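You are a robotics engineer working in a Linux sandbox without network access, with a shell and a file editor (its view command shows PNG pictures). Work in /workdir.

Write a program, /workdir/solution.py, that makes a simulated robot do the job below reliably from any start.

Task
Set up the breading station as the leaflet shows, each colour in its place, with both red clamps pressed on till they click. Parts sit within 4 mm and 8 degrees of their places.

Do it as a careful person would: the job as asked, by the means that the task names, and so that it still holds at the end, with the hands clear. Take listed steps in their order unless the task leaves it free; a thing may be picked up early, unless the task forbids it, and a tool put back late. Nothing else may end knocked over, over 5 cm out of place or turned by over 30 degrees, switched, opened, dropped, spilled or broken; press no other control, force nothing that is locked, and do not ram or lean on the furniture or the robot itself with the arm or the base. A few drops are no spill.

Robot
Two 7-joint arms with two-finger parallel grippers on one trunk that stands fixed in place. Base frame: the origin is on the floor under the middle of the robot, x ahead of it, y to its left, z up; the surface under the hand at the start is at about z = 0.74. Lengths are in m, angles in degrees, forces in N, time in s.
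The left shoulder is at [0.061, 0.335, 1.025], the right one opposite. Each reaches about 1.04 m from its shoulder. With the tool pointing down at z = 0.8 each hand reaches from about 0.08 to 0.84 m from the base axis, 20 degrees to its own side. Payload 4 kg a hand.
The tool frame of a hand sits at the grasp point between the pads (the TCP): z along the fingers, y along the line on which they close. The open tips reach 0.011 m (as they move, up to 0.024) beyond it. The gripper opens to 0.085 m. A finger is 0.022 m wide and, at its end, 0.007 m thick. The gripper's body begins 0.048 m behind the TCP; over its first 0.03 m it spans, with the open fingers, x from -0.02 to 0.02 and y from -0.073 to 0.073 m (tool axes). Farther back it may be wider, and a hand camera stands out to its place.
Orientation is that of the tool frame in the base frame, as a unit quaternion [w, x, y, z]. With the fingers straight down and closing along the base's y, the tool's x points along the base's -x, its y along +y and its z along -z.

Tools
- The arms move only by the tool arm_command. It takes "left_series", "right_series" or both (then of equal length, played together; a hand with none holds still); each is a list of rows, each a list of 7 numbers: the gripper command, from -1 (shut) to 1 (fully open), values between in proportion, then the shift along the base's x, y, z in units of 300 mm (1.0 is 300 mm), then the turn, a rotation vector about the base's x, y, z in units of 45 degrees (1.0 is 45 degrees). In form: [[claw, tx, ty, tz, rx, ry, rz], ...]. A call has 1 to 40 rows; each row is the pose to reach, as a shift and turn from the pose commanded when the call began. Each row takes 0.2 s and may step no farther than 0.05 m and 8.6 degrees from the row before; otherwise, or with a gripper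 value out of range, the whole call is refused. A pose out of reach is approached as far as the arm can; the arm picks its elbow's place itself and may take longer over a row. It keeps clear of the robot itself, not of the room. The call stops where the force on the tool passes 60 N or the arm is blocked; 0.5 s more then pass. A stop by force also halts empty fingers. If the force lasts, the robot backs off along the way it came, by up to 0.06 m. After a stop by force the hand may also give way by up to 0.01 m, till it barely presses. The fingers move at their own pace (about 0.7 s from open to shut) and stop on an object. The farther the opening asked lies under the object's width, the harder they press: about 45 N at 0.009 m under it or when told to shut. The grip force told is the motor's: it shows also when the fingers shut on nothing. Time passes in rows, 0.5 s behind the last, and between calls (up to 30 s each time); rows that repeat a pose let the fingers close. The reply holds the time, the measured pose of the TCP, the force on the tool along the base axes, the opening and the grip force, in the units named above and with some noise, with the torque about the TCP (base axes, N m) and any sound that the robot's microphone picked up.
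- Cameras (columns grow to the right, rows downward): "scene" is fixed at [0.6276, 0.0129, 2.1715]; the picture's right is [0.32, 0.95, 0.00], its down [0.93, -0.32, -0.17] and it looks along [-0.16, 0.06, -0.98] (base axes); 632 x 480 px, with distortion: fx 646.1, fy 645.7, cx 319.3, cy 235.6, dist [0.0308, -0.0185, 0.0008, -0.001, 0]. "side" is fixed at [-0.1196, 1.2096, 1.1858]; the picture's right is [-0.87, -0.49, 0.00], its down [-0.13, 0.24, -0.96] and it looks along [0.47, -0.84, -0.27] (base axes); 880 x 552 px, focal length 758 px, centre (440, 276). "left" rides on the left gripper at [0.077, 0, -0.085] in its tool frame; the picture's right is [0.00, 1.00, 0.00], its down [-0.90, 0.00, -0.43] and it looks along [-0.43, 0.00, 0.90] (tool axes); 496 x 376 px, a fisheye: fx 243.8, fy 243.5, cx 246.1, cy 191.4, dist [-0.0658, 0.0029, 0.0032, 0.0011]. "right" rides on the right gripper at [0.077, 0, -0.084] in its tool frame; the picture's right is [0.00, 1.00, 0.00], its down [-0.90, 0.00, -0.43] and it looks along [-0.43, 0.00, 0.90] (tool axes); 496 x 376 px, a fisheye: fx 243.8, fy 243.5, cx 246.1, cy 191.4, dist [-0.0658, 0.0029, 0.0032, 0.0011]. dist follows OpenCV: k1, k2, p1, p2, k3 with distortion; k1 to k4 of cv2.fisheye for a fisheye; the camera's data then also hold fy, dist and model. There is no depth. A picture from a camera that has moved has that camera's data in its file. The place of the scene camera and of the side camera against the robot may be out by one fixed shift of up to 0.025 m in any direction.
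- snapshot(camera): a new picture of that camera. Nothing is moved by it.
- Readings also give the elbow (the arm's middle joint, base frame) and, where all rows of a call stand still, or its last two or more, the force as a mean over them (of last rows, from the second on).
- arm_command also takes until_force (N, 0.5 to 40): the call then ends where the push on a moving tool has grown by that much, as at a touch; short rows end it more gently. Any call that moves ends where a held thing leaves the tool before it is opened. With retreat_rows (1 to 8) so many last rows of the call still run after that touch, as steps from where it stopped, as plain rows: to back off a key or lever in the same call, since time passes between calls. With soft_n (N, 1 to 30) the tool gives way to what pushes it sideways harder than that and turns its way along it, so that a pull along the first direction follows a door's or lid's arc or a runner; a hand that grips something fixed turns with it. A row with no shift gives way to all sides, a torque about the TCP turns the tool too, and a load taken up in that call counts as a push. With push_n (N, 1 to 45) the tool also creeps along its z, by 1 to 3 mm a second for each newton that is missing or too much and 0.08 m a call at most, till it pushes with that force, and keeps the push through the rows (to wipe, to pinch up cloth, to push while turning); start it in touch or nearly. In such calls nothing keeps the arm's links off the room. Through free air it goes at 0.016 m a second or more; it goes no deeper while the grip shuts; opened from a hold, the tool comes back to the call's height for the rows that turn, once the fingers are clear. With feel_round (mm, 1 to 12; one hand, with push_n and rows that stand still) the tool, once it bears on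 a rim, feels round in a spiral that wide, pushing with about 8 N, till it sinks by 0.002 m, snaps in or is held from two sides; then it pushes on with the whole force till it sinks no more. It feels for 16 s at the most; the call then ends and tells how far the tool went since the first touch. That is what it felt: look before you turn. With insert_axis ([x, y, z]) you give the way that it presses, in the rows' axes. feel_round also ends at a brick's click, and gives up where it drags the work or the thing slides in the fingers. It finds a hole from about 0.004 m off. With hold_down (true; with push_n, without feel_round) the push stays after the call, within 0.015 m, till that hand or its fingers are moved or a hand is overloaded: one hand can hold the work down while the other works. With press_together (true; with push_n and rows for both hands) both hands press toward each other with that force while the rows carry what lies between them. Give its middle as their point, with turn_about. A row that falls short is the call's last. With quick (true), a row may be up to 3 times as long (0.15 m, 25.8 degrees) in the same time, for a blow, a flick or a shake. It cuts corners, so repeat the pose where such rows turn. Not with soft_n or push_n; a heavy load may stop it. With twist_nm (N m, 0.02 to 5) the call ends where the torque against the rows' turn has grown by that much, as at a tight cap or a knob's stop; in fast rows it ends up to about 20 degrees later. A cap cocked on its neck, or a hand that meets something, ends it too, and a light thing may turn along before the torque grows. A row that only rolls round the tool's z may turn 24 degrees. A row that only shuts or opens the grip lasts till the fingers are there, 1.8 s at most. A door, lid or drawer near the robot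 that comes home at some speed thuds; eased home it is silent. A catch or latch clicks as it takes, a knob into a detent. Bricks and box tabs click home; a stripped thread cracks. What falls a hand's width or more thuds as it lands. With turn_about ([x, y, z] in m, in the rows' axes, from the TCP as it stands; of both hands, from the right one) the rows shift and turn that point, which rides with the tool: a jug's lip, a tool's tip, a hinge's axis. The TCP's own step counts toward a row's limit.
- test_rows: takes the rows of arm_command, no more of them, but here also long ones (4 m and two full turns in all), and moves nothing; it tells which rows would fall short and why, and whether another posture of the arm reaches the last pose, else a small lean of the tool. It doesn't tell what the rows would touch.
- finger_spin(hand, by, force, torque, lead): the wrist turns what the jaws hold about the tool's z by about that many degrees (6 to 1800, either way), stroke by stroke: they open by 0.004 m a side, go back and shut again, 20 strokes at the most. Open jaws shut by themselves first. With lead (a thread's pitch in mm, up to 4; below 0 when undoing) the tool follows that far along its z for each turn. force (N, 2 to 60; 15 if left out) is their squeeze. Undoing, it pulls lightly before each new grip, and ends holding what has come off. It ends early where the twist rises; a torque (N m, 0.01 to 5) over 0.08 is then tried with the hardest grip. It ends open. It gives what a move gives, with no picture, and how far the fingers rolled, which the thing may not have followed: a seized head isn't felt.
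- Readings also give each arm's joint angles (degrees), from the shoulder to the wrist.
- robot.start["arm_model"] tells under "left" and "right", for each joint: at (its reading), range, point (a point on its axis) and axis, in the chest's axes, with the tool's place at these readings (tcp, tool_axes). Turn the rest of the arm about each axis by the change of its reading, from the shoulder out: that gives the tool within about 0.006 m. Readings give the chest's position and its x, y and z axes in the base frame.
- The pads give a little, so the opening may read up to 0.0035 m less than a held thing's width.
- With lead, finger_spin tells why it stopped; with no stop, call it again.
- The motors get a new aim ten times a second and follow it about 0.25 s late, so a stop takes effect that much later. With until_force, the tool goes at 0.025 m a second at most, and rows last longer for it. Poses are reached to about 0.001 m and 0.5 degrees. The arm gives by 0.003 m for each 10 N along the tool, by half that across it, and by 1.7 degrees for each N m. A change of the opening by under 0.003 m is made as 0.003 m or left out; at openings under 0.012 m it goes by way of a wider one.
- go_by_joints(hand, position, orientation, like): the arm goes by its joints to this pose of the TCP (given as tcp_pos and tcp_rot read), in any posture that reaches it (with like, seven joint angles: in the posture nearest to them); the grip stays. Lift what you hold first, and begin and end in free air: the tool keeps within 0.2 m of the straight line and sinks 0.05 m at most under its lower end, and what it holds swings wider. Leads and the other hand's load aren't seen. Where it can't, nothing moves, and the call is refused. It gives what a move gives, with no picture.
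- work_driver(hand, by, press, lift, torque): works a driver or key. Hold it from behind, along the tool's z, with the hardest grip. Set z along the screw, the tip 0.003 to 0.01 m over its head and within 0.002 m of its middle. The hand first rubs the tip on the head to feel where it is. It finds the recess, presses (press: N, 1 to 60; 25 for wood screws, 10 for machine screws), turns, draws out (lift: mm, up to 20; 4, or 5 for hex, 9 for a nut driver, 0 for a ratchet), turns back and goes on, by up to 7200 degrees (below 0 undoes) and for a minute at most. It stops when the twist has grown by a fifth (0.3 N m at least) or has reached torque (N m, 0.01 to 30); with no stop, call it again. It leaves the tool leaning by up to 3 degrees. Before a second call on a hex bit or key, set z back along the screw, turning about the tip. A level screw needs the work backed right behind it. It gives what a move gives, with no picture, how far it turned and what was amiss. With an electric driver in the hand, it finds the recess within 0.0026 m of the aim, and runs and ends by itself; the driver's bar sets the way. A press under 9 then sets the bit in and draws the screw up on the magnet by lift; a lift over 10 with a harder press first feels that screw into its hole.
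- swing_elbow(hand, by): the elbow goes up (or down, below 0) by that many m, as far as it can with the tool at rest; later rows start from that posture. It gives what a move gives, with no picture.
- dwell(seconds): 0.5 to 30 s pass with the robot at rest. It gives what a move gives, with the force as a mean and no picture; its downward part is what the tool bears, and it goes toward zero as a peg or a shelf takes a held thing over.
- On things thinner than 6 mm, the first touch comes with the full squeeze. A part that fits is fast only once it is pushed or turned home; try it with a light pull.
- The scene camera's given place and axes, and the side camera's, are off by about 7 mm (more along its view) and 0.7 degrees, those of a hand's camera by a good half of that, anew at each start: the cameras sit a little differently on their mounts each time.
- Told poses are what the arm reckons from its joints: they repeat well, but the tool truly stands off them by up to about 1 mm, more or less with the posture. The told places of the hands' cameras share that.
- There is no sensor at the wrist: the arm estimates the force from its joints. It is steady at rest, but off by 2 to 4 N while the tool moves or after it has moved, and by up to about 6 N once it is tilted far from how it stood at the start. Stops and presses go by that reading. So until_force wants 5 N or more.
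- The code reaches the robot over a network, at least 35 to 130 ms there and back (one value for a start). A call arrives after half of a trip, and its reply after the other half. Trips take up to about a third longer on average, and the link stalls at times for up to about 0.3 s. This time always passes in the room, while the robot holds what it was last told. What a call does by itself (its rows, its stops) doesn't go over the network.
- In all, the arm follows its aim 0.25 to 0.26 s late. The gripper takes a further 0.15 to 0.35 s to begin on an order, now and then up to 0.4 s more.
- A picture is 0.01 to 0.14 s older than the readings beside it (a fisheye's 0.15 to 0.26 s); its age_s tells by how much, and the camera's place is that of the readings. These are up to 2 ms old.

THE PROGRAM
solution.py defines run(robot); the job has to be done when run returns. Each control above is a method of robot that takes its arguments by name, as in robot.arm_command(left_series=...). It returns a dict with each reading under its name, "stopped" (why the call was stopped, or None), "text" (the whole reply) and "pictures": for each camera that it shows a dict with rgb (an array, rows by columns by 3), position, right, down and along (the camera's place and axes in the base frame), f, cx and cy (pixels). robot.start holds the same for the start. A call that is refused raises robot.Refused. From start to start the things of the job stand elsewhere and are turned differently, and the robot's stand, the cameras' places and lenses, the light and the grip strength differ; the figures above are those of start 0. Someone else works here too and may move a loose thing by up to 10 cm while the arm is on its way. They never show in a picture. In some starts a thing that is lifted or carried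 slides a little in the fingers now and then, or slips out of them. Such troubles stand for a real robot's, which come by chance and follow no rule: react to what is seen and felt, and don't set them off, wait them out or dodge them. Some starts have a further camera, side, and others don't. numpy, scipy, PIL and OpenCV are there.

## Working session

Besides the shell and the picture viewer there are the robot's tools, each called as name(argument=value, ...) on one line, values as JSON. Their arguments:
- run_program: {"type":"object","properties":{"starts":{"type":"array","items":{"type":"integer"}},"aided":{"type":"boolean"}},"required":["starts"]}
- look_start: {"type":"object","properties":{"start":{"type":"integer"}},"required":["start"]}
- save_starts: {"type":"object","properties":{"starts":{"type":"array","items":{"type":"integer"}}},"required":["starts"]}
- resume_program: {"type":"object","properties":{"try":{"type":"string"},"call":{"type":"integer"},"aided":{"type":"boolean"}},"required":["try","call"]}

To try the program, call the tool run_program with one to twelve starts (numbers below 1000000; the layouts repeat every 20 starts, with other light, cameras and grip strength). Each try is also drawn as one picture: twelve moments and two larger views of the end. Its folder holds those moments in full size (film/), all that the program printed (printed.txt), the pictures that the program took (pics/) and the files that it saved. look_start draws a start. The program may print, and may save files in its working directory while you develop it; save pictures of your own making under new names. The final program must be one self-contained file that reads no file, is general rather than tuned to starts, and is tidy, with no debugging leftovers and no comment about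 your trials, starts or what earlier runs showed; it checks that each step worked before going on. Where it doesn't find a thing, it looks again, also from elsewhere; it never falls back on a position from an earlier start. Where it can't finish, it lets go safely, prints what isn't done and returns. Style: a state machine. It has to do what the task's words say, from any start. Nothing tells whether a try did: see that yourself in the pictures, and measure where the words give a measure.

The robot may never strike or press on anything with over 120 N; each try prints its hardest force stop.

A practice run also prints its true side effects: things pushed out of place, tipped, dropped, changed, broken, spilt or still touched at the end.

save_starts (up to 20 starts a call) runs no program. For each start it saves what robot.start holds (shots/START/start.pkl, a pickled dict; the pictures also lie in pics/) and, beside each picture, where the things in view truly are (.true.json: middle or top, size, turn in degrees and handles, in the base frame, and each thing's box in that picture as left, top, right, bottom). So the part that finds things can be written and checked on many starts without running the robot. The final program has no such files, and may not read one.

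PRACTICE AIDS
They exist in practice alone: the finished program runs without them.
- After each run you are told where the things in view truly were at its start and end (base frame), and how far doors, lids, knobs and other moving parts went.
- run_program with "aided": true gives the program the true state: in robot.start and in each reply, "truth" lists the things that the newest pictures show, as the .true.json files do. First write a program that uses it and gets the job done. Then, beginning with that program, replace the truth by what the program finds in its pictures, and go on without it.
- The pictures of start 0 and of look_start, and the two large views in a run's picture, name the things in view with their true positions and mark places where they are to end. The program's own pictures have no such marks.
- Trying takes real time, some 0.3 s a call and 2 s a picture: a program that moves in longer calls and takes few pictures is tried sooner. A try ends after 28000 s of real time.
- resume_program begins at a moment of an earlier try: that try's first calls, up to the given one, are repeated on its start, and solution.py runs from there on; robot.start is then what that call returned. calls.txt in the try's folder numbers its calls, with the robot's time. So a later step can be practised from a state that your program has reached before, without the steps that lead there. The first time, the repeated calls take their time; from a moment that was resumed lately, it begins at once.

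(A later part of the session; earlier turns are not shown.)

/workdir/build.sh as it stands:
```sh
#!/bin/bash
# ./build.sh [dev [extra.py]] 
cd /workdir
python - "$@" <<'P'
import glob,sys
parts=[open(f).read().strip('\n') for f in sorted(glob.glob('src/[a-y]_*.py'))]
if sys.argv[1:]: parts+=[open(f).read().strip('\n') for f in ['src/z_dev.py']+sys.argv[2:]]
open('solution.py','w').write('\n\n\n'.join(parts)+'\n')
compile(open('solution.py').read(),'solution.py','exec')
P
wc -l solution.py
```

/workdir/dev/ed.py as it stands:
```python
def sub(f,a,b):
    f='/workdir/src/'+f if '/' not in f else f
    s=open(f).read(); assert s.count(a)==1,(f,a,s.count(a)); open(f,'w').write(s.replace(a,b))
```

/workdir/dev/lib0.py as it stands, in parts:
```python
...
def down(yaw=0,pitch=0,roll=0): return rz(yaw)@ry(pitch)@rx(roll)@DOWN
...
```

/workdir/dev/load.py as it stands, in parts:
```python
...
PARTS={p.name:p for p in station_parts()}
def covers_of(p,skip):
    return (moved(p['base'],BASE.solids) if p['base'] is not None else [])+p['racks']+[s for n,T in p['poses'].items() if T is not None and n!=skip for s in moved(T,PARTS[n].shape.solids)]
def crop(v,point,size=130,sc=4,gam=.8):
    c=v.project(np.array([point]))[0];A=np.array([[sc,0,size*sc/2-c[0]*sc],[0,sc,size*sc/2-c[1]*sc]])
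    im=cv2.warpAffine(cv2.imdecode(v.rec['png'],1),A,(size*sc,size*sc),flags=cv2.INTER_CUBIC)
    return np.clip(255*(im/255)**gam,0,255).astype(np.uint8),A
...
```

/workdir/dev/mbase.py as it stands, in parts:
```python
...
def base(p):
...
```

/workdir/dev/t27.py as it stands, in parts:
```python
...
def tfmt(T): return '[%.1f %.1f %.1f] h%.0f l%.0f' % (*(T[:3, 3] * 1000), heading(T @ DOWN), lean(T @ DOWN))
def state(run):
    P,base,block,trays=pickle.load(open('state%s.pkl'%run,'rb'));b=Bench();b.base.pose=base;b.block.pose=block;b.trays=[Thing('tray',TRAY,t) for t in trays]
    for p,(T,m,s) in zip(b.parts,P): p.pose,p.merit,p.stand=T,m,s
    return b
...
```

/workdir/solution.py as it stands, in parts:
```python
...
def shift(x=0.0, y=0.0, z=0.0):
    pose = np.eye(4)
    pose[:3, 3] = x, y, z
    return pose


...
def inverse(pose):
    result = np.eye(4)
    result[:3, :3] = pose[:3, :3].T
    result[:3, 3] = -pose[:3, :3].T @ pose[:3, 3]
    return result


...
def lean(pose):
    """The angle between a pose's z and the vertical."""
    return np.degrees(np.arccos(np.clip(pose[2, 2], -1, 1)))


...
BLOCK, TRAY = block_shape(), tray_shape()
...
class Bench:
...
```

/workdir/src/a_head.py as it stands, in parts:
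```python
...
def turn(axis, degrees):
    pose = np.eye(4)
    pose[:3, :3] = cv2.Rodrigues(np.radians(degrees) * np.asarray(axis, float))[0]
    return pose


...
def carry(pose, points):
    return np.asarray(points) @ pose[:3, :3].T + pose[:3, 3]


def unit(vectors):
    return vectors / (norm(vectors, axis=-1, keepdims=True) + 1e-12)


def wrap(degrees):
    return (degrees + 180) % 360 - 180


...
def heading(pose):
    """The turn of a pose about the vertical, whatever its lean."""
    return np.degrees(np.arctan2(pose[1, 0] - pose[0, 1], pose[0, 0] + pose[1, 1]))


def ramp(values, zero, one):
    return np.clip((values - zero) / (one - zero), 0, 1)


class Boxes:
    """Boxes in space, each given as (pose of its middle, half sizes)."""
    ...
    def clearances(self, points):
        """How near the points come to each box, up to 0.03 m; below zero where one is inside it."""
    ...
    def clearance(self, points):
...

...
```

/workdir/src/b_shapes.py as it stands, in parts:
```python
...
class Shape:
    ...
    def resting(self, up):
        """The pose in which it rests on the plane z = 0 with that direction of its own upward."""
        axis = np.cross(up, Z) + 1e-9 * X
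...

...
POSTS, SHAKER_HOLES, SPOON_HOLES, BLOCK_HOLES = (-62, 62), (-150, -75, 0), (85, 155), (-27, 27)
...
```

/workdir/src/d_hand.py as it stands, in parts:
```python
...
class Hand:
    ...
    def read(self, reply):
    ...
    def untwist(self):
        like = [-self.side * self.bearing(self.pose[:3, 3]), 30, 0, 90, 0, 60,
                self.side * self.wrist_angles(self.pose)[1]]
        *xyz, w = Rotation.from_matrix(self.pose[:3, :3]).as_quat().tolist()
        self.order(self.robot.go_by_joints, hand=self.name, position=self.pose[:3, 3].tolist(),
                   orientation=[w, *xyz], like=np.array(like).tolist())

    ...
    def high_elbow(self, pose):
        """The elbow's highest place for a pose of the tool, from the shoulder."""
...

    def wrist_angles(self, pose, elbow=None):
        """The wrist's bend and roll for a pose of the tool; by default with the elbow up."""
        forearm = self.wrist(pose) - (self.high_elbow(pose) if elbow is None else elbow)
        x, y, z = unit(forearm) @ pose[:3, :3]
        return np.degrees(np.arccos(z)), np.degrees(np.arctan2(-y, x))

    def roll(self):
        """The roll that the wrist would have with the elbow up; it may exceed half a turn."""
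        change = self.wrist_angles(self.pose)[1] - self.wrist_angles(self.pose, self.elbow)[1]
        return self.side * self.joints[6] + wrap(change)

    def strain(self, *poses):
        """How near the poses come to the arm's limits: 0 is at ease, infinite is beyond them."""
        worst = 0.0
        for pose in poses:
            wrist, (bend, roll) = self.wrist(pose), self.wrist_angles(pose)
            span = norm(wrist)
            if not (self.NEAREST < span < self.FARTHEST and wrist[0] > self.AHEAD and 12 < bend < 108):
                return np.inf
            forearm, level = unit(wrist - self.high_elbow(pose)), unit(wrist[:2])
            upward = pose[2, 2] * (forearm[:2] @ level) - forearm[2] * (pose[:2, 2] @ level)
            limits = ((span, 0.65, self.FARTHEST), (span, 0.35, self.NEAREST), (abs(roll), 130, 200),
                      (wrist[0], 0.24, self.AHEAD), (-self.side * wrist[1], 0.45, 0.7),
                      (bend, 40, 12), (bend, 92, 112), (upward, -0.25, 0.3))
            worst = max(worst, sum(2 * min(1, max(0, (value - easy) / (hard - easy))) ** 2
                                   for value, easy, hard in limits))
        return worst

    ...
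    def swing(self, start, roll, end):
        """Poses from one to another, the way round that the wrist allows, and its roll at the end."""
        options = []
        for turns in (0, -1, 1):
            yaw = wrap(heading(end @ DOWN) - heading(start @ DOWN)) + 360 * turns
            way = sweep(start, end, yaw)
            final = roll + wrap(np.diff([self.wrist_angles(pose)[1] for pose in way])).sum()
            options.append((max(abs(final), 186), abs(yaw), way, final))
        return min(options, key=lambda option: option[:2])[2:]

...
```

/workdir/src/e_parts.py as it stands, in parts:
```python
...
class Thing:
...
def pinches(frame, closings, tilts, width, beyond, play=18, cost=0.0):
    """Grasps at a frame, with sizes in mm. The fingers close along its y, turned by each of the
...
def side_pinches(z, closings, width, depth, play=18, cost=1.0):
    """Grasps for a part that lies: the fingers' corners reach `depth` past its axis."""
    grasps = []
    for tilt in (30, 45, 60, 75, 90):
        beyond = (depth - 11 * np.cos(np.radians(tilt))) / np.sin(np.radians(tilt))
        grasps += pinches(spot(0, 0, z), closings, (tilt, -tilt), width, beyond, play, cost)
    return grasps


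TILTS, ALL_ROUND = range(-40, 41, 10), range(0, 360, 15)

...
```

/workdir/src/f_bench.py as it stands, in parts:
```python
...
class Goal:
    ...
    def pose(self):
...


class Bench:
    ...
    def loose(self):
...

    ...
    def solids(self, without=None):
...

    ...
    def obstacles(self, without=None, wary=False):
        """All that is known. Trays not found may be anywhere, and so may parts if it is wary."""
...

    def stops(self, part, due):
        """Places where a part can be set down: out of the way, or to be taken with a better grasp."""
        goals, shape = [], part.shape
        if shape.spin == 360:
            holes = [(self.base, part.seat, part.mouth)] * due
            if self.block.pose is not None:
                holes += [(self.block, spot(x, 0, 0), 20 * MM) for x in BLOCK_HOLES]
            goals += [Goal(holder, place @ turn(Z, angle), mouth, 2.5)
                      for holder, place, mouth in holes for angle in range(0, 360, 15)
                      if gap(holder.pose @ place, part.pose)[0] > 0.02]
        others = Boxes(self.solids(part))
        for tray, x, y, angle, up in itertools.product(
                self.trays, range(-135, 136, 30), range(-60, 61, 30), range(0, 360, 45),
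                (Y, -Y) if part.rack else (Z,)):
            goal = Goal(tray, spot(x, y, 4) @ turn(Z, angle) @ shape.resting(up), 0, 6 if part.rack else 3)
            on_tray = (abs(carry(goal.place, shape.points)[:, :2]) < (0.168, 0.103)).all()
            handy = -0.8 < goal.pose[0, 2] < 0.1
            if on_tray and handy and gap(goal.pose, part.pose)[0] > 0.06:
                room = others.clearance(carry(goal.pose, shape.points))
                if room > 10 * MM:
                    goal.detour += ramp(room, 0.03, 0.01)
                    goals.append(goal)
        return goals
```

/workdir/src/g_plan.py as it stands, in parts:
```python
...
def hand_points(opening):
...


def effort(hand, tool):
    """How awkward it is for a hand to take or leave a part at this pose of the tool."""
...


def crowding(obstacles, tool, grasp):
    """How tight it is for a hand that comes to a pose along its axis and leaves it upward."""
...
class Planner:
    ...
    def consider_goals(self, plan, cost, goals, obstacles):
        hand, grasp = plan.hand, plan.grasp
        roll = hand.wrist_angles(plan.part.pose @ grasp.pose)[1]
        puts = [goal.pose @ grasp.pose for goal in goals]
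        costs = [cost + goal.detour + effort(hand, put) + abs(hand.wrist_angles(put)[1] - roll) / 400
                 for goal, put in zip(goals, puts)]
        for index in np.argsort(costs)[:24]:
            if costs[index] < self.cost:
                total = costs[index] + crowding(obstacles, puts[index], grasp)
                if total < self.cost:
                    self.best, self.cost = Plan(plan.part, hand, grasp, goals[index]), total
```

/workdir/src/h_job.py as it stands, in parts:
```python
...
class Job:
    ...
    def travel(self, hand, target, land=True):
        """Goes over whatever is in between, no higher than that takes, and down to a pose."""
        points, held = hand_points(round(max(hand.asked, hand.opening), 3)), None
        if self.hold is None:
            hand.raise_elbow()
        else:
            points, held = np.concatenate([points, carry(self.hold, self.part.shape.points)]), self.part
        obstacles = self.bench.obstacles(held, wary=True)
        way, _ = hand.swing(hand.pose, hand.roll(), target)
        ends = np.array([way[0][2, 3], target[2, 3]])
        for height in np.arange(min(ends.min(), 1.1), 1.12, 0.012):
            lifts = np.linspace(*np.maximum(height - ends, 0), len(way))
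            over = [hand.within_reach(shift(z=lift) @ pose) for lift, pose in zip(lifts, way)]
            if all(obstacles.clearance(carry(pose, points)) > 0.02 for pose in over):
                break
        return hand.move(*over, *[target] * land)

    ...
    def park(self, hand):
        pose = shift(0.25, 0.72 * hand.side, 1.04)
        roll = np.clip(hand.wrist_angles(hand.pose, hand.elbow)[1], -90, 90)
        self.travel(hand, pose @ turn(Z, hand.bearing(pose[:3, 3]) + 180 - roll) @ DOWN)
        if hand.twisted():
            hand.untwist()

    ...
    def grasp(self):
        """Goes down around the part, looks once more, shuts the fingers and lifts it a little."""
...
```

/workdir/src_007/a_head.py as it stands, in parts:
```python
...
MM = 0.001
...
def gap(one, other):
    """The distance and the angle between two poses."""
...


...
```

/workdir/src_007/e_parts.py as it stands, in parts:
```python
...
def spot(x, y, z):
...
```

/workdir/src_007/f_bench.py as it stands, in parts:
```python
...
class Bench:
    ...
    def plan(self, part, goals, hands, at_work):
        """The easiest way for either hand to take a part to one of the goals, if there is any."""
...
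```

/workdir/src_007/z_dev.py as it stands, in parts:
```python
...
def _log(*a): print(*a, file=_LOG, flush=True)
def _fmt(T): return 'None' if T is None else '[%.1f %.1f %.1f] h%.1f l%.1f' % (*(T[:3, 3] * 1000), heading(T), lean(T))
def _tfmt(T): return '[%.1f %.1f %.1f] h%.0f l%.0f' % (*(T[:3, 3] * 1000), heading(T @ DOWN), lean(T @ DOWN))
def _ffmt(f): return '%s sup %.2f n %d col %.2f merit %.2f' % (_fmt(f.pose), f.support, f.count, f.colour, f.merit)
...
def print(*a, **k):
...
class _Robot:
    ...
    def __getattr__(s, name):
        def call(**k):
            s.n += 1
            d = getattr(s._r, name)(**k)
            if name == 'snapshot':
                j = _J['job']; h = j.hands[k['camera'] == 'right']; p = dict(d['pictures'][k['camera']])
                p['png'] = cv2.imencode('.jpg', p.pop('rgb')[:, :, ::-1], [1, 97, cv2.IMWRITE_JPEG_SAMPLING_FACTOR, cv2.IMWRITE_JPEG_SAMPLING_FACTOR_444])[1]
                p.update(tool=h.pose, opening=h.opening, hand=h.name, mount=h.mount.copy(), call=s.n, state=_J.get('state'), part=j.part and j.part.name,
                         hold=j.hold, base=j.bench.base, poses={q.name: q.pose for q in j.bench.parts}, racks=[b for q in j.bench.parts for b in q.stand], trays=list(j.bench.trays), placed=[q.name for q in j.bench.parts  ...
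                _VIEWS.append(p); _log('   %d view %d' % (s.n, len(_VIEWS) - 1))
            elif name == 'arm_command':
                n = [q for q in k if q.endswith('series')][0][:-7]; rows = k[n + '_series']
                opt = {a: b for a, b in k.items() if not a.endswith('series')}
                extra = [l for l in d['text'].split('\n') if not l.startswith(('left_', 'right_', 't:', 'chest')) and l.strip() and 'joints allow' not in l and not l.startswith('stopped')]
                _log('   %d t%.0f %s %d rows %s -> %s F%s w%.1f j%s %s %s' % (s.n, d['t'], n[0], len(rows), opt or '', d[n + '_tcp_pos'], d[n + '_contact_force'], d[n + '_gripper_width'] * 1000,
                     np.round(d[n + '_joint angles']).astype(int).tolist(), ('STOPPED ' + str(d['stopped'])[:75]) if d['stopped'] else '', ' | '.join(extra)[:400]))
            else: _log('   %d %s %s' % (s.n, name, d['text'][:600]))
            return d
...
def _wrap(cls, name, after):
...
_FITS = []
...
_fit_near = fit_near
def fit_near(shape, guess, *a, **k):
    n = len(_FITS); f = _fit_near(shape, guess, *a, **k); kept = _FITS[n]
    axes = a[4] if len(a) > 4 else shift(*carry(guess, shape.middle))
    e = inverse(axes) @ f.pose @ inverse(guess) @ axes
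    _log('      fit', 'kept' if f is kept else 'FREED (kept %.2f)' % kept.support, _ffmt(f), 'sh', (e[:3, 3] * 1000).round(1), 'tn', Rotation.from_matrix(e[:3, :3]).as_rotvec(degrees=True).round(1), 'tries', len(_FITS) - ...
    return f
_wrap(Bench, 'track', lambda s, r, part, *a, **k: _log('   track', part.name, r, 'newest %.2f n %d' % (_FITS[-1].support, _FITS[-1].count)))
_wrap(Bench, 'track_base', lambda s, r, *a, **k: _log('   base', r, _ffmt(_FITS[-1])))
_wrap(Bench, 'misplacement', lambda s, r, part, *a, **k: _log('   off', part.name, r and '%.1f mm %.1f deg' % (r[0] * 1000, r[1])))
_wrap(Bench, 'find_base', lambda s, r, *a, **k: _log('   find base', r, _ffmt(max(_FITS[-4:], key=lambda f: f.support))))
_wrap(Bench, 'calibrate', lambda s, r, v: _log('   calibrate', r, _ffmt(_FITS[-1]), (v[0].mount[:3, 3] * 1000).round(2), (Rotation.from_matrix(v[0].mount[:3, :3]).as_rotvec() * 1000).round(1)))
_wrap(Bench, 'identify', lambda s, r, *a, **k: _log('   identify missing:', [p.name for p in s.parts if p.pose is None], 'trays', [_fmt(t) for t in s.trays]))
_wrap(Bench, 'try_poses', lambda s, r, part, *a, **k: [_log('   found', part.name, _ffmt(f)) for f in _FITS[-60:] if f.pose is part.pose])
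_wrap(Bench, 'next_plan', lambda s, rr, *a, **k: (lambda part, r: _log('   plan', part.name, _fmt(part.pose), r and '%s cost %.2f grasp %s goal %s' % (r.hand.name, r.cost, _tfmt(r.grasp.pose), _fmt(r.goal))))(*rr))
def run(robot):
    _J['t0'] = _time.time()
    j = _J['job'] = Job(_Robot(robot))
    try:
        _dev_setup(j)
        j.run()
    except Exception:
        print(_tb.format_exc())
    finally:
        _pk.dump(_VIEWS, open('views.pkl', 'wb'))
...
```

```bash
cd /workdir/dev; python - <<'P'
from ed import sub
sub('d_hand.py','''    def wrist_angles(self, pose, elbow=None):
        """The wrist's bend and roll for a pose of the tool; by default with the elbow up."""
        forearm = self.wrist(pose) - (self.high_elbow(pose) if elbow is None else elbow)
        x, y, z = unit(forearm) @ pose[:3, :3]
        return np.degrees(np.arccos(z)), np.degrees(np.arctan2(-y, x))

    def roll(self):
        """The roll that the wrist would have with the elbow up; it may exceed half a turn."""
        change = self.wrist_angles(self.pose)[1] - self.wrist_angles(self.pose, self.elbow)[1]
        return self.side * self.joints[6] + wrap(change)
''','''    def forearm(self, pose):
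        """The forearm's direction for a pose of the tool, and the direction that is up from it."""
        wrist = self.wrist(pose)
        ahead, level = unit(wrist - self.high_elbow(pose)), unit(wrist * (1, 1, 0))
        return ahead, (ahead @ level) * Z - ahead[2] * level

    def roll_at(self, pose):
        """The wrist's roll for a pose of the tool. Near a straight wrist the elbow gives way."""
        ahead, up = self.forearm(pose)
        x, y, _ = (ahead + 0.35 * up) @ pose[:3, :3]
        return np.degrees(np.arctan2(-y, x))

    def roll(self):
        """The roll that the wrist would have with the elbow up; it may exceed half a turn."""
        now = self.side * self.joints[6]
        return now + wrap(self.roll_at(self.pose) - now)
''')
sub('d_hand.py','''            wrist, (bend, roll) = self.wrist(pose), self.wrist_angles(pose)
            span = norm(wrist)
            if not (self.NEAREST < span < self.FARTHEST and wrist[0] > self.AHEAD and 12 < bend < 108):
                return np.inf
            forearm, level = unit(wrist - self.high_elbow(pose)), unit(wrist[:2])
            upward = pose[2, 2] * (forearm[:2] @ level) - forearm[2] * (pose[:2, 2] @ level)
            limits = ((span, 0.65, self.FARTHEST), (span, 0.35, self.NEAREST), (abs(roll), 130, 200),
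                      (wrist[0], 0.24, self.AHEAD), (-self.side * wrist[1], 0.45, 0.7),
                      (bend, 40, 12), (bend, 92, 112), (upward, -0.25, 0.3))
''','''            wrist, span = self.wrist(pose), norm(self.wrist(pose))
            if not (self.NEAREST < span < self.FARTHEST and wrist[0] > self.AHEAD):
                return np.inf
            straight, upward = np.dot(self.forearm(pose), pose[:3, 2])
            bend = np.degrees(np.arccos(straight))
            if bend > 108 or upward > 0.25:
                return np.inf
            limits = ((span, 0.65, self.FARTHEST), (span, 0.35, self.NEAREST),
                      (wrist[0], 0.24, self.AHEAD), (-self.side * wrist[1], 0.45, 0.7),
                      (abs(self.roll_at(pose)), 130, 200), (bend, 35, 0), (bend, 92, 112),
                      (upward, -0.25, 0.25))
''')
sub('d_hand.py',"self.side * self.wrist_angles(self.pose)[1]]","self.side * self.roll_at(self.pose)]")
sub('d_hand.py',"[self.wrist_angles(pose)[1] for pose in way]","[self.roll_at(pose) for pose in way]")
sub('g_plan.py',"hand.wrist_angles(plan.part.pose @ grasp.pose)[1]","hand.roll_at(plan.part.pose @ grasp.pose)")
sub('g_plan.py',"hand.wrist_angles(put)[1]","hand.roll_at(put)")
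sub('h_job.py',"hand.wrist_angles(hand.pose, hand.elbow)[1]","hand.roll()")
sub('e_parts.py','''    grasps = []
    for closings, width in (((90, 270), 40), ((0, 180), 26)):
        grasps += pinches(spot(0, 0, 12), closings, TILTS, width, 6, 14)
        grasps += pinches(spot(0, 0, 16.5), closings, TILTS, width, 6, 14, 0.8)
        grasps += pinches(spot(0, 0, 15), closings, (-60, -50, 50, 60), width, 4, 14, 0.8)
    return grasps
''','''    grasps = []
    for across, width in ((turn(Z, 90), 40), (turn(Z, 0), 26)):
        for x, (z, cost) in itertools.product((0, -6, 6), ((12, 0), (16.5, 0.8))):
            grasps += pinches(across @ spot(x, 0, z), (0, 180), (*TILTS, -5, 5), width, 6, 14,
                              cost + abs(x) / 8)
        grasps += pinches(across @ spot(0, 0, 15), (0, 180), (-60, -50, 50, 60), width, 4, 14, 0.8)
    return grasps
''')
sub('f_bench.py','''        for tray, x, y, angle, up in itertools.product(
                self.trays, range(-135, 136, 30), range(-60, 61, 30), range(0, 360, 45),
                (Y, -Y) if part.rack else (Z,)):
            goal = Goal(tray, spot(x, y, 4) @ turn(Z, angle) @ shape.resting(up), 0, 6 if part.rack else 3)
''','''        rests = [turn(Z, angle) @ shape.resting(up) for angle in range(0, 360, 45)
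                 for up in ((Y, -Y) if part.rack else (Z,))]
        for tray, x, y, rest in itertools.product(self.trays, range(-135, 136, 45), (-50, 0, 50), rests):
            goal = Goal(tray, spot(x, y, 4) @ rest, 0, 6 if part.rack else 3)
''')
P
grep -n wrist_angles ../src/*.py
export OMP_NUM_THREADS=1 OPENBLAS_NUM_THREADS=1; (python t27.py 200 202 203 204 205 206 > /tmp/a.txt 2>&1 &  python t27.py 207 213 214 218 219 > /tmp/b.txt 2>&1; wait); cat /tmp/a.txt /tmp/b.txt | awk '/^[0-9]/ || /NO PLAN/ || /Error|File/ || !/cost [01]\.[0-9]/' | cut -c1-190
```

```text
200
  clamp          [326.9 -292.6 742.8] h89.7 l0.9 left  cost 2.14 grasp [3.1 0.0 34.3] h0 l10 -> base [413.5 166.5 799.1] h88.6 l0.1 detour 0.0 2.0s
202
  clamp          [434.4 -393.1 743.0] h90.1 l0.8 right cost 2.94 grasp [0.0 7.4 28.6] h-90 l5 -> base [452.5 63.9 799.0] h-91.7 l0.1 detour 0.0 1.1s
203
  clamp          [428.0 -282.9 743.1] h90.1 l1.0 right cost 3.14 grasp [0.0 7.4 28.6] h-90 l5 -> base [493.5 168.6 799.3] h88.9 l0.1 detour 0.0 1.3s
204
  clamp          [275.6 -401.3 741.6] h92.6 l0.6 right cost 2.84 grasp [-0.0 -5.7 32.1] h-90 l20 -> base [397.8 62.8 799.0] h-89.9 l0.1 detour 0.0 2.0s
  clamp          [334.0 -398.8 742.2] h92.7 l1.1 right cost 5.85 grasp [0.0 6.0 28.6] h-90 l0 -> base [398.0 -61.2 798.9] h-89.9 l0.1 detour 0.0 1.8s
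205
  clamp          [276.3 -394.0 743.0] h90.1 l0.1 right cost 2.49 grasp [-0.0 -5.7 32.1] h-90 l20 -> base [517.7 64.9 799.0] h-88.7 l0.2 detour 0.0 1.8s
  clamp          [333.5 -371.1 743.3] h168.3 l1.7 right cost 4.73 grasp [6.0 -0.0 30.1] h180 l0 -> base [520.4 -59.0 799.1] h91.3 l0.2 detour 0.0 1.5s
206
  clamp          [385.0 -442.6 743.6] h89.8 l0.5 right cost 3.02 grasp [0.0 7.4 28.6] h-90 l5 -> base [425.2 -115.4 799.7] h-90.4 l0.0 detour 0.0 1.0s
207
213
  orange spoon   [411.9 -218.1 758.7] h-160.8 l89.5 right cost 8.82 grasp [15.8 15.8 77.9] h45 l60 -> spoon block [385.3 -215.6 744.3] h60.3 l0.0 detour 2.5 2.2s
  green spoon    [387.5 -268.0 743.9] h-90.5 l1.3 right cost 13.97 grasp [0.0 20.7 70.7] h90 l45 -> tray [285.5 -236.8 749.8] h180.0 l90.0 detour 6.0 14.0s
  clamp          [336.3 -242.7 743.1] h90.1 l1.5 right cost 3.67 grasp [-6.2 0.0 33.5] h0 l20 -> base [405.9 84.0 799.0] h93.4 l0.2 detour 0.0 1.5s
  green spoon    [285.5 -236.8 749.8] h180.0 l90.0 right cost 8.06 grasp [0.0 20.7 70.7] h90 l45 -> spoon block [385.3 -215.6 744.3] h-164.7 l0.0 detour 2.5 4.8s
214
  clamp          [485.3 -443.0 743.0] h90.1 l1.3 right cost 2.39 grasp [0.0 7.4 28.6] h-90 l5 -> base [554.2 10.5 799.3] h-90.5 l0.0 detour 0.0 0.9s
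218
  clamp          [485.6 -291.4 743.8] h90.1 l1.3 right cost 2.53 grasp [0.0 2.9 28.4] h-90 l10 -> base [507.4 173.1 800.2] h89.7 l0.1 detour 0.0 0.9s
219
  clamp          [276.0 -442.6 744.1] h89.8 l1.0 right cost 2.35 grasp [-0.0 -2.9 32.9] h-90 l10 -> base [385.1 4.5 799.8] h-88.5 l0.0 detour 0.0 0.8s
```

```bash
cd /workdir/dev; python - <<'P'
from ed import sub
s=open('/workdir/src/f_bench.py').read()
i=s.index('    def stops(self, part, due):')
s=s[:i]+'''    def stops(self, part, due):
        """Places where a part can be set down: out of the way, or to be taken with a better grasp."""
        goals = self.tray_stops(part)
        if part.shape.spin == 360:
            holes = [(self.base, part.seat, part.mouth)] * due
            if self.block.pose is not None:
                holes += [(self.block, spot(x, 0, 0), 20 * MM) for x in BLOCK_HOLES]
            goals += [Goal(holder, place @ turn(Z, angle), mouth, 2.5)
                      for holder, place, mouth in holes for angle in range(0, 360, 15)
                      if gap(holder.pose @ place, part.pose)[0] > 0.02]
        for goal, other in itertools.product(goals, self.loose()):
            if other.step < part.step and other.pose is not None:
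                apart = norm((carry(goal.pose, part.shape.points) - other.pose[:3, 3])[:, :2], axis=1)
                goal.detour += 5 * ramp(apart.min(), 0.06, 0.03)
        return goals

    def tray_stops(self, part):
        """Free places on the trays; a part that needs a rack to stand is laid down."""
        shape, others, goals = part.shape, Boxes(self.solids(part)), []
        rests = [turn(Z, angle) @ shape.resting(up) for angle in range(0, 360, 45)
                 for up in ((Y, -Y) if part.rack else (Z,))]
        for tray, x, y, rest in itertools.product(self.trays, range(-135, 136, 45), (-50, 0, 50), rests):
            goal = Goal(tray, spot(x, y, 4) @ rest, 0, 6 if part.rack else 3)
            on_tray = (abs(carry(goal.place, shape.points)[:, :2]) < (0.168, 0.103)).all()
            handy = -0.8 < goal.pose[0, 2] < 0.1
            if on_tray and handy and gap(goal.pose, part.pose)[0] > 0.06:
                room = others.clearance(carry(goal.pose, shape.points))
                goal.detour += ramp(room, 0.03, 0.01)
                goals += [goal] * bool(room > 0.01)
        return goals
'''
open('/workdir/src/f_bench.py','w').write(s)
P
python t27.py 213 | cut -c1-190
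```

```text
213
  yellow pan     [518.3 517.1 743.9] h179.3 l0.3 left  cost 0.46 grasp [-48.9 0.0 41.5] h90 l5 -> base [409.7 22.1 759.0] h93.4 l0.2 detour 0.0 1.3s
  white pan      [404.6 518.6 743.4] h179.3 l0.6 left  cost 0.69 grasp [-48.9 0.0 41.5] h-90 l5 -> base [395.0 269.7 758.9] h-86.6 l0.2 detour 0.0 1.0s
  blue pan       [290.6 519.9 743.4] h179.2 l0.6 left  cost 0.90 grasp [-0.0 -62.1 49.5] h-0 l5 -> base [402.3 145.9 759.0] h93.4 l0.2 detour 0.0 0.7s
  grid           [306.8 -128.7 742.8] h0.0 l0.3 left  cost 0.17 grasp [-0.0 -0.0 42.6] h30 l0 -> base [402.3 145.9 763.0] h93.4 l0.2 detour 0.0 0.9s
  orange spoon   [411.9 -218.1 758.7] h-160.8 l89.5 left  cost 12.85 grasp [19.3 11.2 77.9] h-150 l60 -> spoon block [385.3 -215.6 744.3] h30.3 l0.0 detour 6.4 2.3s
  grid           [420.3 -128.3 743.1] h0.0 l0.2 left  cost 0.21 grasp [-0.0 0.0 42.6] h0 l0 -> base [409.7 22.1 763.0] h93.4 l0.2 detour 0.0 4.2s
  grid           [534.6 -128.7 743.1] h0.0 l0.3 left  cost 0.31 grasp [-2.5 0.0 42.4] h180 l10 -> base [394.9 269.7 762.9] h93.4 l0.2 detour 0.0 2.7s
  clamp          [275.6 -217.0 742.5] h3.0 l1.6 left  cost 1.22 grasp [1.6 0.0 34.5] h0 l5 -> base [398.5 207.8 799.0] h93.4 l0.2 detour 0.0 0.7s
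  orange spoon   [385.3 -215.6 744.3] h30.3 l0.0 right cost 15.01 grasp [0.0 20.7 70.7] h90 l45 -> tray [285.5 -243.1 749.8] h180.0 l90.0 detour 8.5 15.9s
  clamp          [336.3 -242.7 743.1] h90.1 l1.5 left  cost 1.66 grasp [1.6 0.0 30.0] h0 l5 -> base [405.9 84.0 799.0] h93.4 l0.2 detour 0.0 1.5s
  yellow sign    [450.4 -243.0 744.1] h90.0 l0.4 right cost 0.37 grasp [2.5 -0.0 78.4] h180 l10 -> base [494.5 27.2 759.2] h93.4 l0.2 detour 0.0 1.5s
  blue sign      [560.6 -242.7 743.8] h90.0 l0.1 right cost 0.22 grasp [-2.5 0.0 78.4] h180 l10 -> base [487.2 150.9 759.2] h93.4 l0.2 detour 0.0 2.0s
  white sign     [505.2 -243.6 743.7] h90.0 l0.7 left  cost 0.91 grasp [5.0 0.0 77.7] h0 l20 -> base [479.8 274.7 759.2] h93.4 l0.2 detour 0.0 1.7s
  black shaker   [486.4 420.0 744.2] h4.2 l0.2 left  cost 0.06 grasp [0.0 -0.0 82.0] h180 l0 -> base [521.6 228.1 759.3] h3.4 l0.2 detour 0.0 2.1s
  purple shaker  [403.4 403.2 744.5] h-2.3 l0.2 left  cost 0.12 grasp [0.0 -0.0 82.0] h150 l0 -> base [526.1 153.3 759.3] h3.4 l0.2 detour 0.0 2.3s
  blue shaker    [289.1 403.6 743.8] h-0.4 l0.4 left  cost 0.51 grasp [2.2 0.6 81.8] h-165 l10 -> base [517.2 303.0 759.3] h3.4 l0.2 detour 0.0 1.1s
  green spoon    [387.5 -268.0 743.9] h-90.5 l1.3 right cost 0.40 grasp [-0.0 6.8 114.1] h0 l0 -> base [531.1 68.4 759.3] h-86.6 l0.2 detour 0.0 0.1s
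  orange spoon   [285.5 -243.1 749.8] h180.0 l90.0 right cost 7.91 grasp [0.0 20.7 70.7] h90 l45 -> base [535.3 -1.5 759.3] h-161.6 l0.2 detour 2.5 4.6s
  orange spoon   [535.3 -1.5 759.3] h-161.6 l0.2 right cost 0.19 grasp [-0.0 9.8 114.4] h0 l0 -> base [535.3 -1.5 759.3] h-86.6 l0.2 detour 0.0 0.1s
```

```bash
cd /workdir/dev; python - <<'P'
from ed import sub
sub('f_bench.py','''                      for holder, place, mouth in holes for angle in range(0, 360, 15)
                      if gap(holder.pose @ place, part.pose)[0] > 0.02]
        for goal, other in itertools.product(goals, self.loose()):
            if other.step < part.step and other.pose is not None:
                apart = norm((carry(goal.pose, part.shape.points) - other.pose[:3, 3])[:, :2], axis=1)
                goal.detour += 5 * ramp(apart.min(), 0.06, 0.03)
        return goals
''','''                      for holder, place, mouth in holes for angle in range(0, 360, 15)]
        for goal in goals:
            goal.detour += self.hindrance(part, goal.pose)
        better = self.hindrance(part, part.pose) - 0.5
        return [goal for goal in goals
                if gap(goal.pose, part.pose)[0] > 0.02 or self.hindrance(part, goal.pose) < better]

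    def hindrance(self, part, pose):
        """How much a part at a pose would be in the way of those that are due before it."""
        points = carry(pose, part.shape.points)[:, :2]
        return sum(5 * ramp(norm(points - other.pose[:2, 3], axis=1).min(), 0.06, 0.03)
                   for other in self.loose() if other.step < part.step and other.pose is not None)
''')
P
export OMP_NUM_THREADS=1 OPENBLAS_NUM_THREADS=1; python t27.py 213 | cut -c1-190 | grep -E "spoon|clamp|PLAN"
```

```text
  orange spoon   [411.9 -218.1 758.7] h-160.8 l89.5 left  cost 12.85 grasp [19.3 11.2 77.9] h-150 l60 -> spoon block [385.3 -215.6 744.3] h30.3 l0.0 detour 6.4 2.2s
  clamp          [275.6 -217.0 742.5] h3.0 l1.6 left  cost 1.22 grasp [1.6 0.0 34.5] h0 l5 -> base [398.5 207.8 799.0] h93.4 l0.2 detour 0.0 0.7s
  orange spoon   [385.3 -215.6 744.3] h30.3 l0.0 right cost 15.01 grasp [0.0 20.7 70.7] h90 l45 -> tray [285.5 -243.1 749.8] h180.0 l90.0 detour 8.5 15.3s
  clamp          [336.3 -242.7 743.1] h90.1 l1.5 left  cost 1.66 grasp [1.6 0.0 30.0] h0 l5 -> base [405.9 84.0 799.0] h93.4 l0.2 detour 0.0 1.4s
  green spoon    [387.5 -268.0 743.9] h-90.5 l1.3 right cost 0.40 grasp [-0.0 6.8 114.1] h0 l0 -> base [531.1 68.4 759.3] h-86.6 l0.2 detour 0.0 0.1s
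  orange spoon   [285.5 -243.1 749.8] h180.0 l90.0 right cost 7.91 grasp [0.0 20.7 70.7] h90 l45 -> base [535.3 -1.5 759.3] h-161.6 l0.2 detour 2.5 4.4s
  orange spoon   [535.3 -1.5 759.3] h-161.6 l0.2 right cost 0.19 grasp [-0.0 9.8 114.4] h0 l0 -> base [535.3 -1.5 759.3] h-86.6 l0.2 detour 0.0 0.1s
```

```bash
cd /workdir/dev; cat > t29.py <<'P'
from t27 import *
b=state('213')
for p in b.parts:
    if p.step<4: p.pose=b.base.pose@p.seat;p.placed=True
cl=sorted([p for p in b.parts if p.step==4],key=lambda p:p.pose[0,3]);cl[0].pose=b.base.pose@cl[0].seat;cl[0].placed=True
p=b.parts[-1];p.pose=spot(385.3,-215.6,744.3)@turn(Z,30.3)
print(b.hindrance(p,p.pose),[(round(heading(g.pose)),round(g.detour,1)) for g in b.stops(p,False) if g.mouth])
ob=b.obstacles(p)
for g in p.grasps[:18]:
    t=p.pose@g.pose;c=ob.clearances(carry(t,hand_points(g.opening)));print(tfmt(g.pose),[round(effort(h,t),1) for h in hands],crowding(ob,t,g),c.min().round(4),ob.middle[c.argmin()].round(3))
P
python t29.py
```

```text
3.918312089521075 [(90, np.float64(7.2)), (105, np.float64(7.3)), (120, np.float64(6.9)), (135, np.float64(6.7)), (150, np.float64(6.4)), (165, np.float64(7.0)), (-180, np.float64(7.1)), (-165, np.float64(6.7)), (-150, np.float64(6.2)), (-135, np.float64(6.3)), (-120, np.float64(6.5)), (-105, np.float64(6.8)), (-90, np.float64(6.7)), (-75, np.float64(6.7)), (-60, np.float64(7.4)), (-45, np.float64(8.5)), (-30, np.float64(8.9)), (-15, np.float64(8.9)), (0, np.float64(8.7)), (15, np.float64(8.9)), (30, np.float64(8.8)), (45, np.float64(8.0)), (60, np.float64(7.1)), (75, np.float64(6.6))]
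[-4.8 9.8 112.7] h0 l40 [np.float64(inf), np.float64(inf)] 0.35778844819365874 0.0046 [ 0.389 -0.27   0.844]
[-3.7 9.8 113.4] h0 l30 [np.float64(3.7), np.float64(inf)] 0.040274696250115996 0.0069 [ 0.389 -0.27   0.844]
[-2.5 9.8 114.0] h0 l20 [np.float64(1.5), np.float64(3.3)] 0.0 0.0096 [ 0.389 -0.27   0.844]
[-1.3 9.8 114.3] h0 l10 [np.float64(0.7), np.float64(1.0)] 0.0 0.0117 [ 0.389 -0.27   0.844]
[-0.0 9.8 114.4] h0 l0 [np.float64(0.3), np.float64(0.7)] 0.0 0.013 [ 0.389 -0.27   0.844]
[1.3 9.8 114.3] h0 l10 [np.float64(0.3), np.float64(0.8)] 0.0 0.0144 [ 0.389 -0.27   0.844]
[2.5 9.8 114.0] h0 l20 [np.float64(0.4), np.float64(1.0)] 0.0 0.016 [ 0.389 -0.27   0.844]
[3.7 9.8 113.4] h0 l30 [np.float64(0.9), np.float64(1.4)] 0.0 0.017 [ 0.389 -0.27   0.844]
[4.8 9.8 112.7] h0 l40 [np.float64(1.6), np.float64(2.2)] 0.0 0.0177 [ 0.389 -0.27   0.844]
[4.8 9.8 112.7] h180 l40 [np.float64(1.6), np.float64(1.4)] 0.0 0.0177 [ 0.389 -0.27   0.844]
[3.7 9.8 113.4] h180 l30 [np.float64(0.9), np.float64(0.6)] 0.0 0.017 [ 0.389 -0.27   0.844]
[2.5 9.8 114.0] h180 l20 [np.float64(0.4), np.float64(0.2)] 0.0 0.016 [ 0.389 -0.27   0.844]
[1.3 9.8 114.3] h180 l10 [np.float64(0.3), np.float64(0.1)] 0.0 0.0144 [ 0.389 -0.27   0.844]
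[0.0 9.8 114.4] h180 l0 [np.float64(0.3), np.float64(0.0)] 0.0 0.013 [ 0.389 -0.27   0.844]
[-1.3 9.8 114.3] h180 l10 [np.float64(0.7), np.float64(0.4)] 0.0 0.0117 [ 0.389 -0.27   0.844]
[-2.5 9.8 114.0] h180 l20 [np.float64(1.5), np.float64(3.0)] 0.0 0.0096 [ 0.389 -0.27   0.844]
[-3.7 9.8 113.4] h180 l30 [np.float64(3.7), np.float64(inf)] 0.040274696250115996 0.0069 [ 0.389 -0.27   0.844]
[-4.8 9.8 112.7] h180 l40 [np.float64(inf), np.float64(inf)] 0.35778844819365874 0.0046 [ 0.389 -0.27   0.844]
```

```bash
cd /workdir/dev; python - <<'P'
from ed import sub
sub('f_bench.py','''        """How much a part at a pose would be in the way of those that are due before it."""
        points = carry(pose, part.shape.points)[:, :2]
        return sum(5 * ramp(norm(points - other.pose[:2, 3], axis=1).min(), 0.06, 0.03)
                   for other in self.loose() if other.step < part.step and other.pose is not None)
''','''        """How much a part at a pose would be in the way of low ones that are due before it."""
        points = carry(pose, part.shape.points)[:, :2]
        low = [other.pose[:2, 3] for other in self.loose()
               if other.step < part.step and other.pose is not None and other.shape.middle[2] < 0.03]
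        return sum(5 * ramp(norm(points - place, axis=1).min(), 0.06, 0.03) for place in low)
''')
P
export OMP_NUM_THREADS=1 OPENBLAS_NUM_THREADS=1; python t27.py 213 | cut -c1-190 | grep -E "spoon|clamp|PLAN"
```

```text
  orange spoon   [411.9 -218.1 758.7] h-160.8 l89.5 left  cost 12.85 grasp [19.3 11.2 77.9] h-150 l60 -> spoon block [385.3 -215.6 744.3] h30.3 l0.0 detour 6.4 2.3s
  clamp          [275.6 -217.0 742.5] h3.0 l1.6 left  cost 1.22 grasp [1.6 0.0 34.5] h0 l5 -> base [398.5 207.8 799.0] h93.4 l0.2 detour 0.0 0.7s
  orange spoon   [385.3 -215.6 744.3] h30.3 l0.0 right cost 4.58 grasp [0.0 9.8 114.4] h180 l0 -> spoon block [385.3 -215.6 744.3] h-59.7 l0.0 detour 4.2 9.0s
  clamp          [336.3 -242.7 743.1] h90.1 l1.5 left  cost 1.91 grasp [0.0 1.4 28.6] h-90 l5 -> base [405.9 84.0 799.0] h93.4 l0.2 detour 0.0 0.6s
  orange spoon   [385.3 -215.6 744.3] h-59.7 l0.0 right cost 0.30 grasp [-0.0 9.8 114.4] h0 l0 -> base [535.3 -1.5 759.3] h-86.6 l0.2 detour 0.0 0.2s
  green spoon    [387.5 -268.0 743.9] h-90.5 l1.3 right cost 0.20 grasp [-0.0 6.8 114.1] h0 l0 -> base [531.1 68.4 759.3] h-86.6 l0.2 detour 0.0 0.1s
```

```bash
cd /workdir/dev; python - <<'P'
from ed import sub
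f='z_dev.py'
sub(f,"hold=j.hold, base=j.bench.base, poses={q.name: q.pose for q in j.bench.parts}, racks=[b for q in j.bench.parts for b in q.stand], trays=list(j.bench.trays), placed=[q.name for q in j.bench.parts if q.placed], truth=d.get('truth'))",
"hold=j.hold, first_hold=j.first_hold, index=j.part and j.bench.parts.index(j.part), base=j.bench.base.pose, block=j.bench.block.pose, parts=[(q.pose, q.merit, q.stand, q.placed, q.seat, q.snapped) for q in j.bench.parts], trays=[t.pose for t in j.bench.trays], truth=d.get('truth'))")
sub(f,"""            else: _log('   %d %s %s' % (s.n, name, d['text'][:600]))""",
"""            elif name == 'test_rows': _log('   %d %s %s' % (s.n, name, d['text'][:300]))
            else: _log('   %d %s %s j%s %s' % (s.n, name, k.get('hand'), np.round(d[k['hand'] + '_joint angles']).astype(int).tolist(), d['stopped'] or ''))""")
s=open('/workdir/src/z_dev.py').read()
i=s.index("def fit_near(shape");j=s.index("def run(robot)")
s=s[:i]+'''def fit_near(shape, guess, *a, **k):
    n = len(_FITS); f = _fit_near(shape, guess, *a, **k); kept = _FITS[n]
    axes = a[3] if len(a) > 3 else shift(*carry(guess, shape.middle))
    e = inverse(axes) @ f.pose @ inverse(guess) @ axes
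    _log('      fit', 'kept' if f is kept else 'FREED (kept %.2f)' % kept.support, _ffmt(f), 'sh', (e[:3, 3] * 1000).round(1), 'tn', Rotation.from_matrix(e[:3, :3]).as_rotvec(degrees=True).round(1), 'tries', len(_FITS) - n)
    return f
_wrap(Bench, 'track', lambda s, r, part, *a, **k: _log('   track', part.name, r, 'newest %.2f n %d' % (_FITS[-1].support, _FITS[-1].count)))
_wrap(Bench, 'track_holder', lambda s, r, h, *a, **k: _log('   holder', h.name, r, _ffmt(_FITS[-1])))
def _off(s, part):
    m = shift(*part.shape.middle); d, a = gap(part.pose @ m, s.base.pose @ part.seat @ m); return '%.1f mm %.1f deg' % (d * 1000, a if part.shape.spin else lean(part.pose))
_wrap(Bench, 'check_seat', lambda s, r, part: _log('   seat', part.name, r, _off(s, part)))
_wrap(Bench, 'find_base', lambda s, r, *a, **k: _log('   find base', r, _ffmt(max(_FITS[-4:], key=lambda f: f.support))))
_wrap(Bench, 'calibrate', lambda s, r, v: _log('   calibrate', r, _ffmt(_FITS[-1]), (v[0].mount[:3, 3] * 1000).round(2), (Rotation.from_matrix(v[0].mount[:3, :3]).as_rotvec() * 1000).round(1)))
_wrap(Bench, 'identify', lambda s, r, *a, **k: _log('   identify missing:', [p.name for p in s.parts if p.pose is None], 'trays', [_fmt(t.pose) for t in s.trays], 'block', _fmt(s.block.pose)))
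_wrap(Bench, 'try_poses', lambda s, r, part, *a, **k: [_log('   found', part.name, _ffmt(f)) for f in _FITS[-90:] if f.pose is part.pose])
_wrap(Planner, 'next_plan', lambda s, r, *a, **k: _log('   plan', r and '%s %s %s cost %.2f grasp %s goal %s %s detour %.1f' % (r.part.name, _fmt(r.part.pose), r.hand.name, s.cost, _tfmt(r.grasp.pose), r.goal.holder.name, _fmt(r.goal.pose), r.goal.detour)))
'''+s[j:]
open('/workdir/src/z_dev.py','w').write(s)
s=open('load.py').read()
i=s.index("def covers_of");j=s.index("def crop(")
s=s[:i]+'''def bench_of(p):
    b=Bench();b.base.pose=p['base'];b.block.pose=p['block'];b.trays=[Thing('tray',TRAY,t) for t in p['trays']]
    for q,v in zip(b.parts,p['parts']): q.pose,q.merit,q.stand,q.placed,q.seat,q.snapped=v
    return b
'''+s[j:]
open('load.py','w').write(s)
P
cd ..; ./build.sh dev; python -m pyflakes solution.py 2>&1 | head
```

```text
1907 solution.py
python3.13: No module named pyflakes
```

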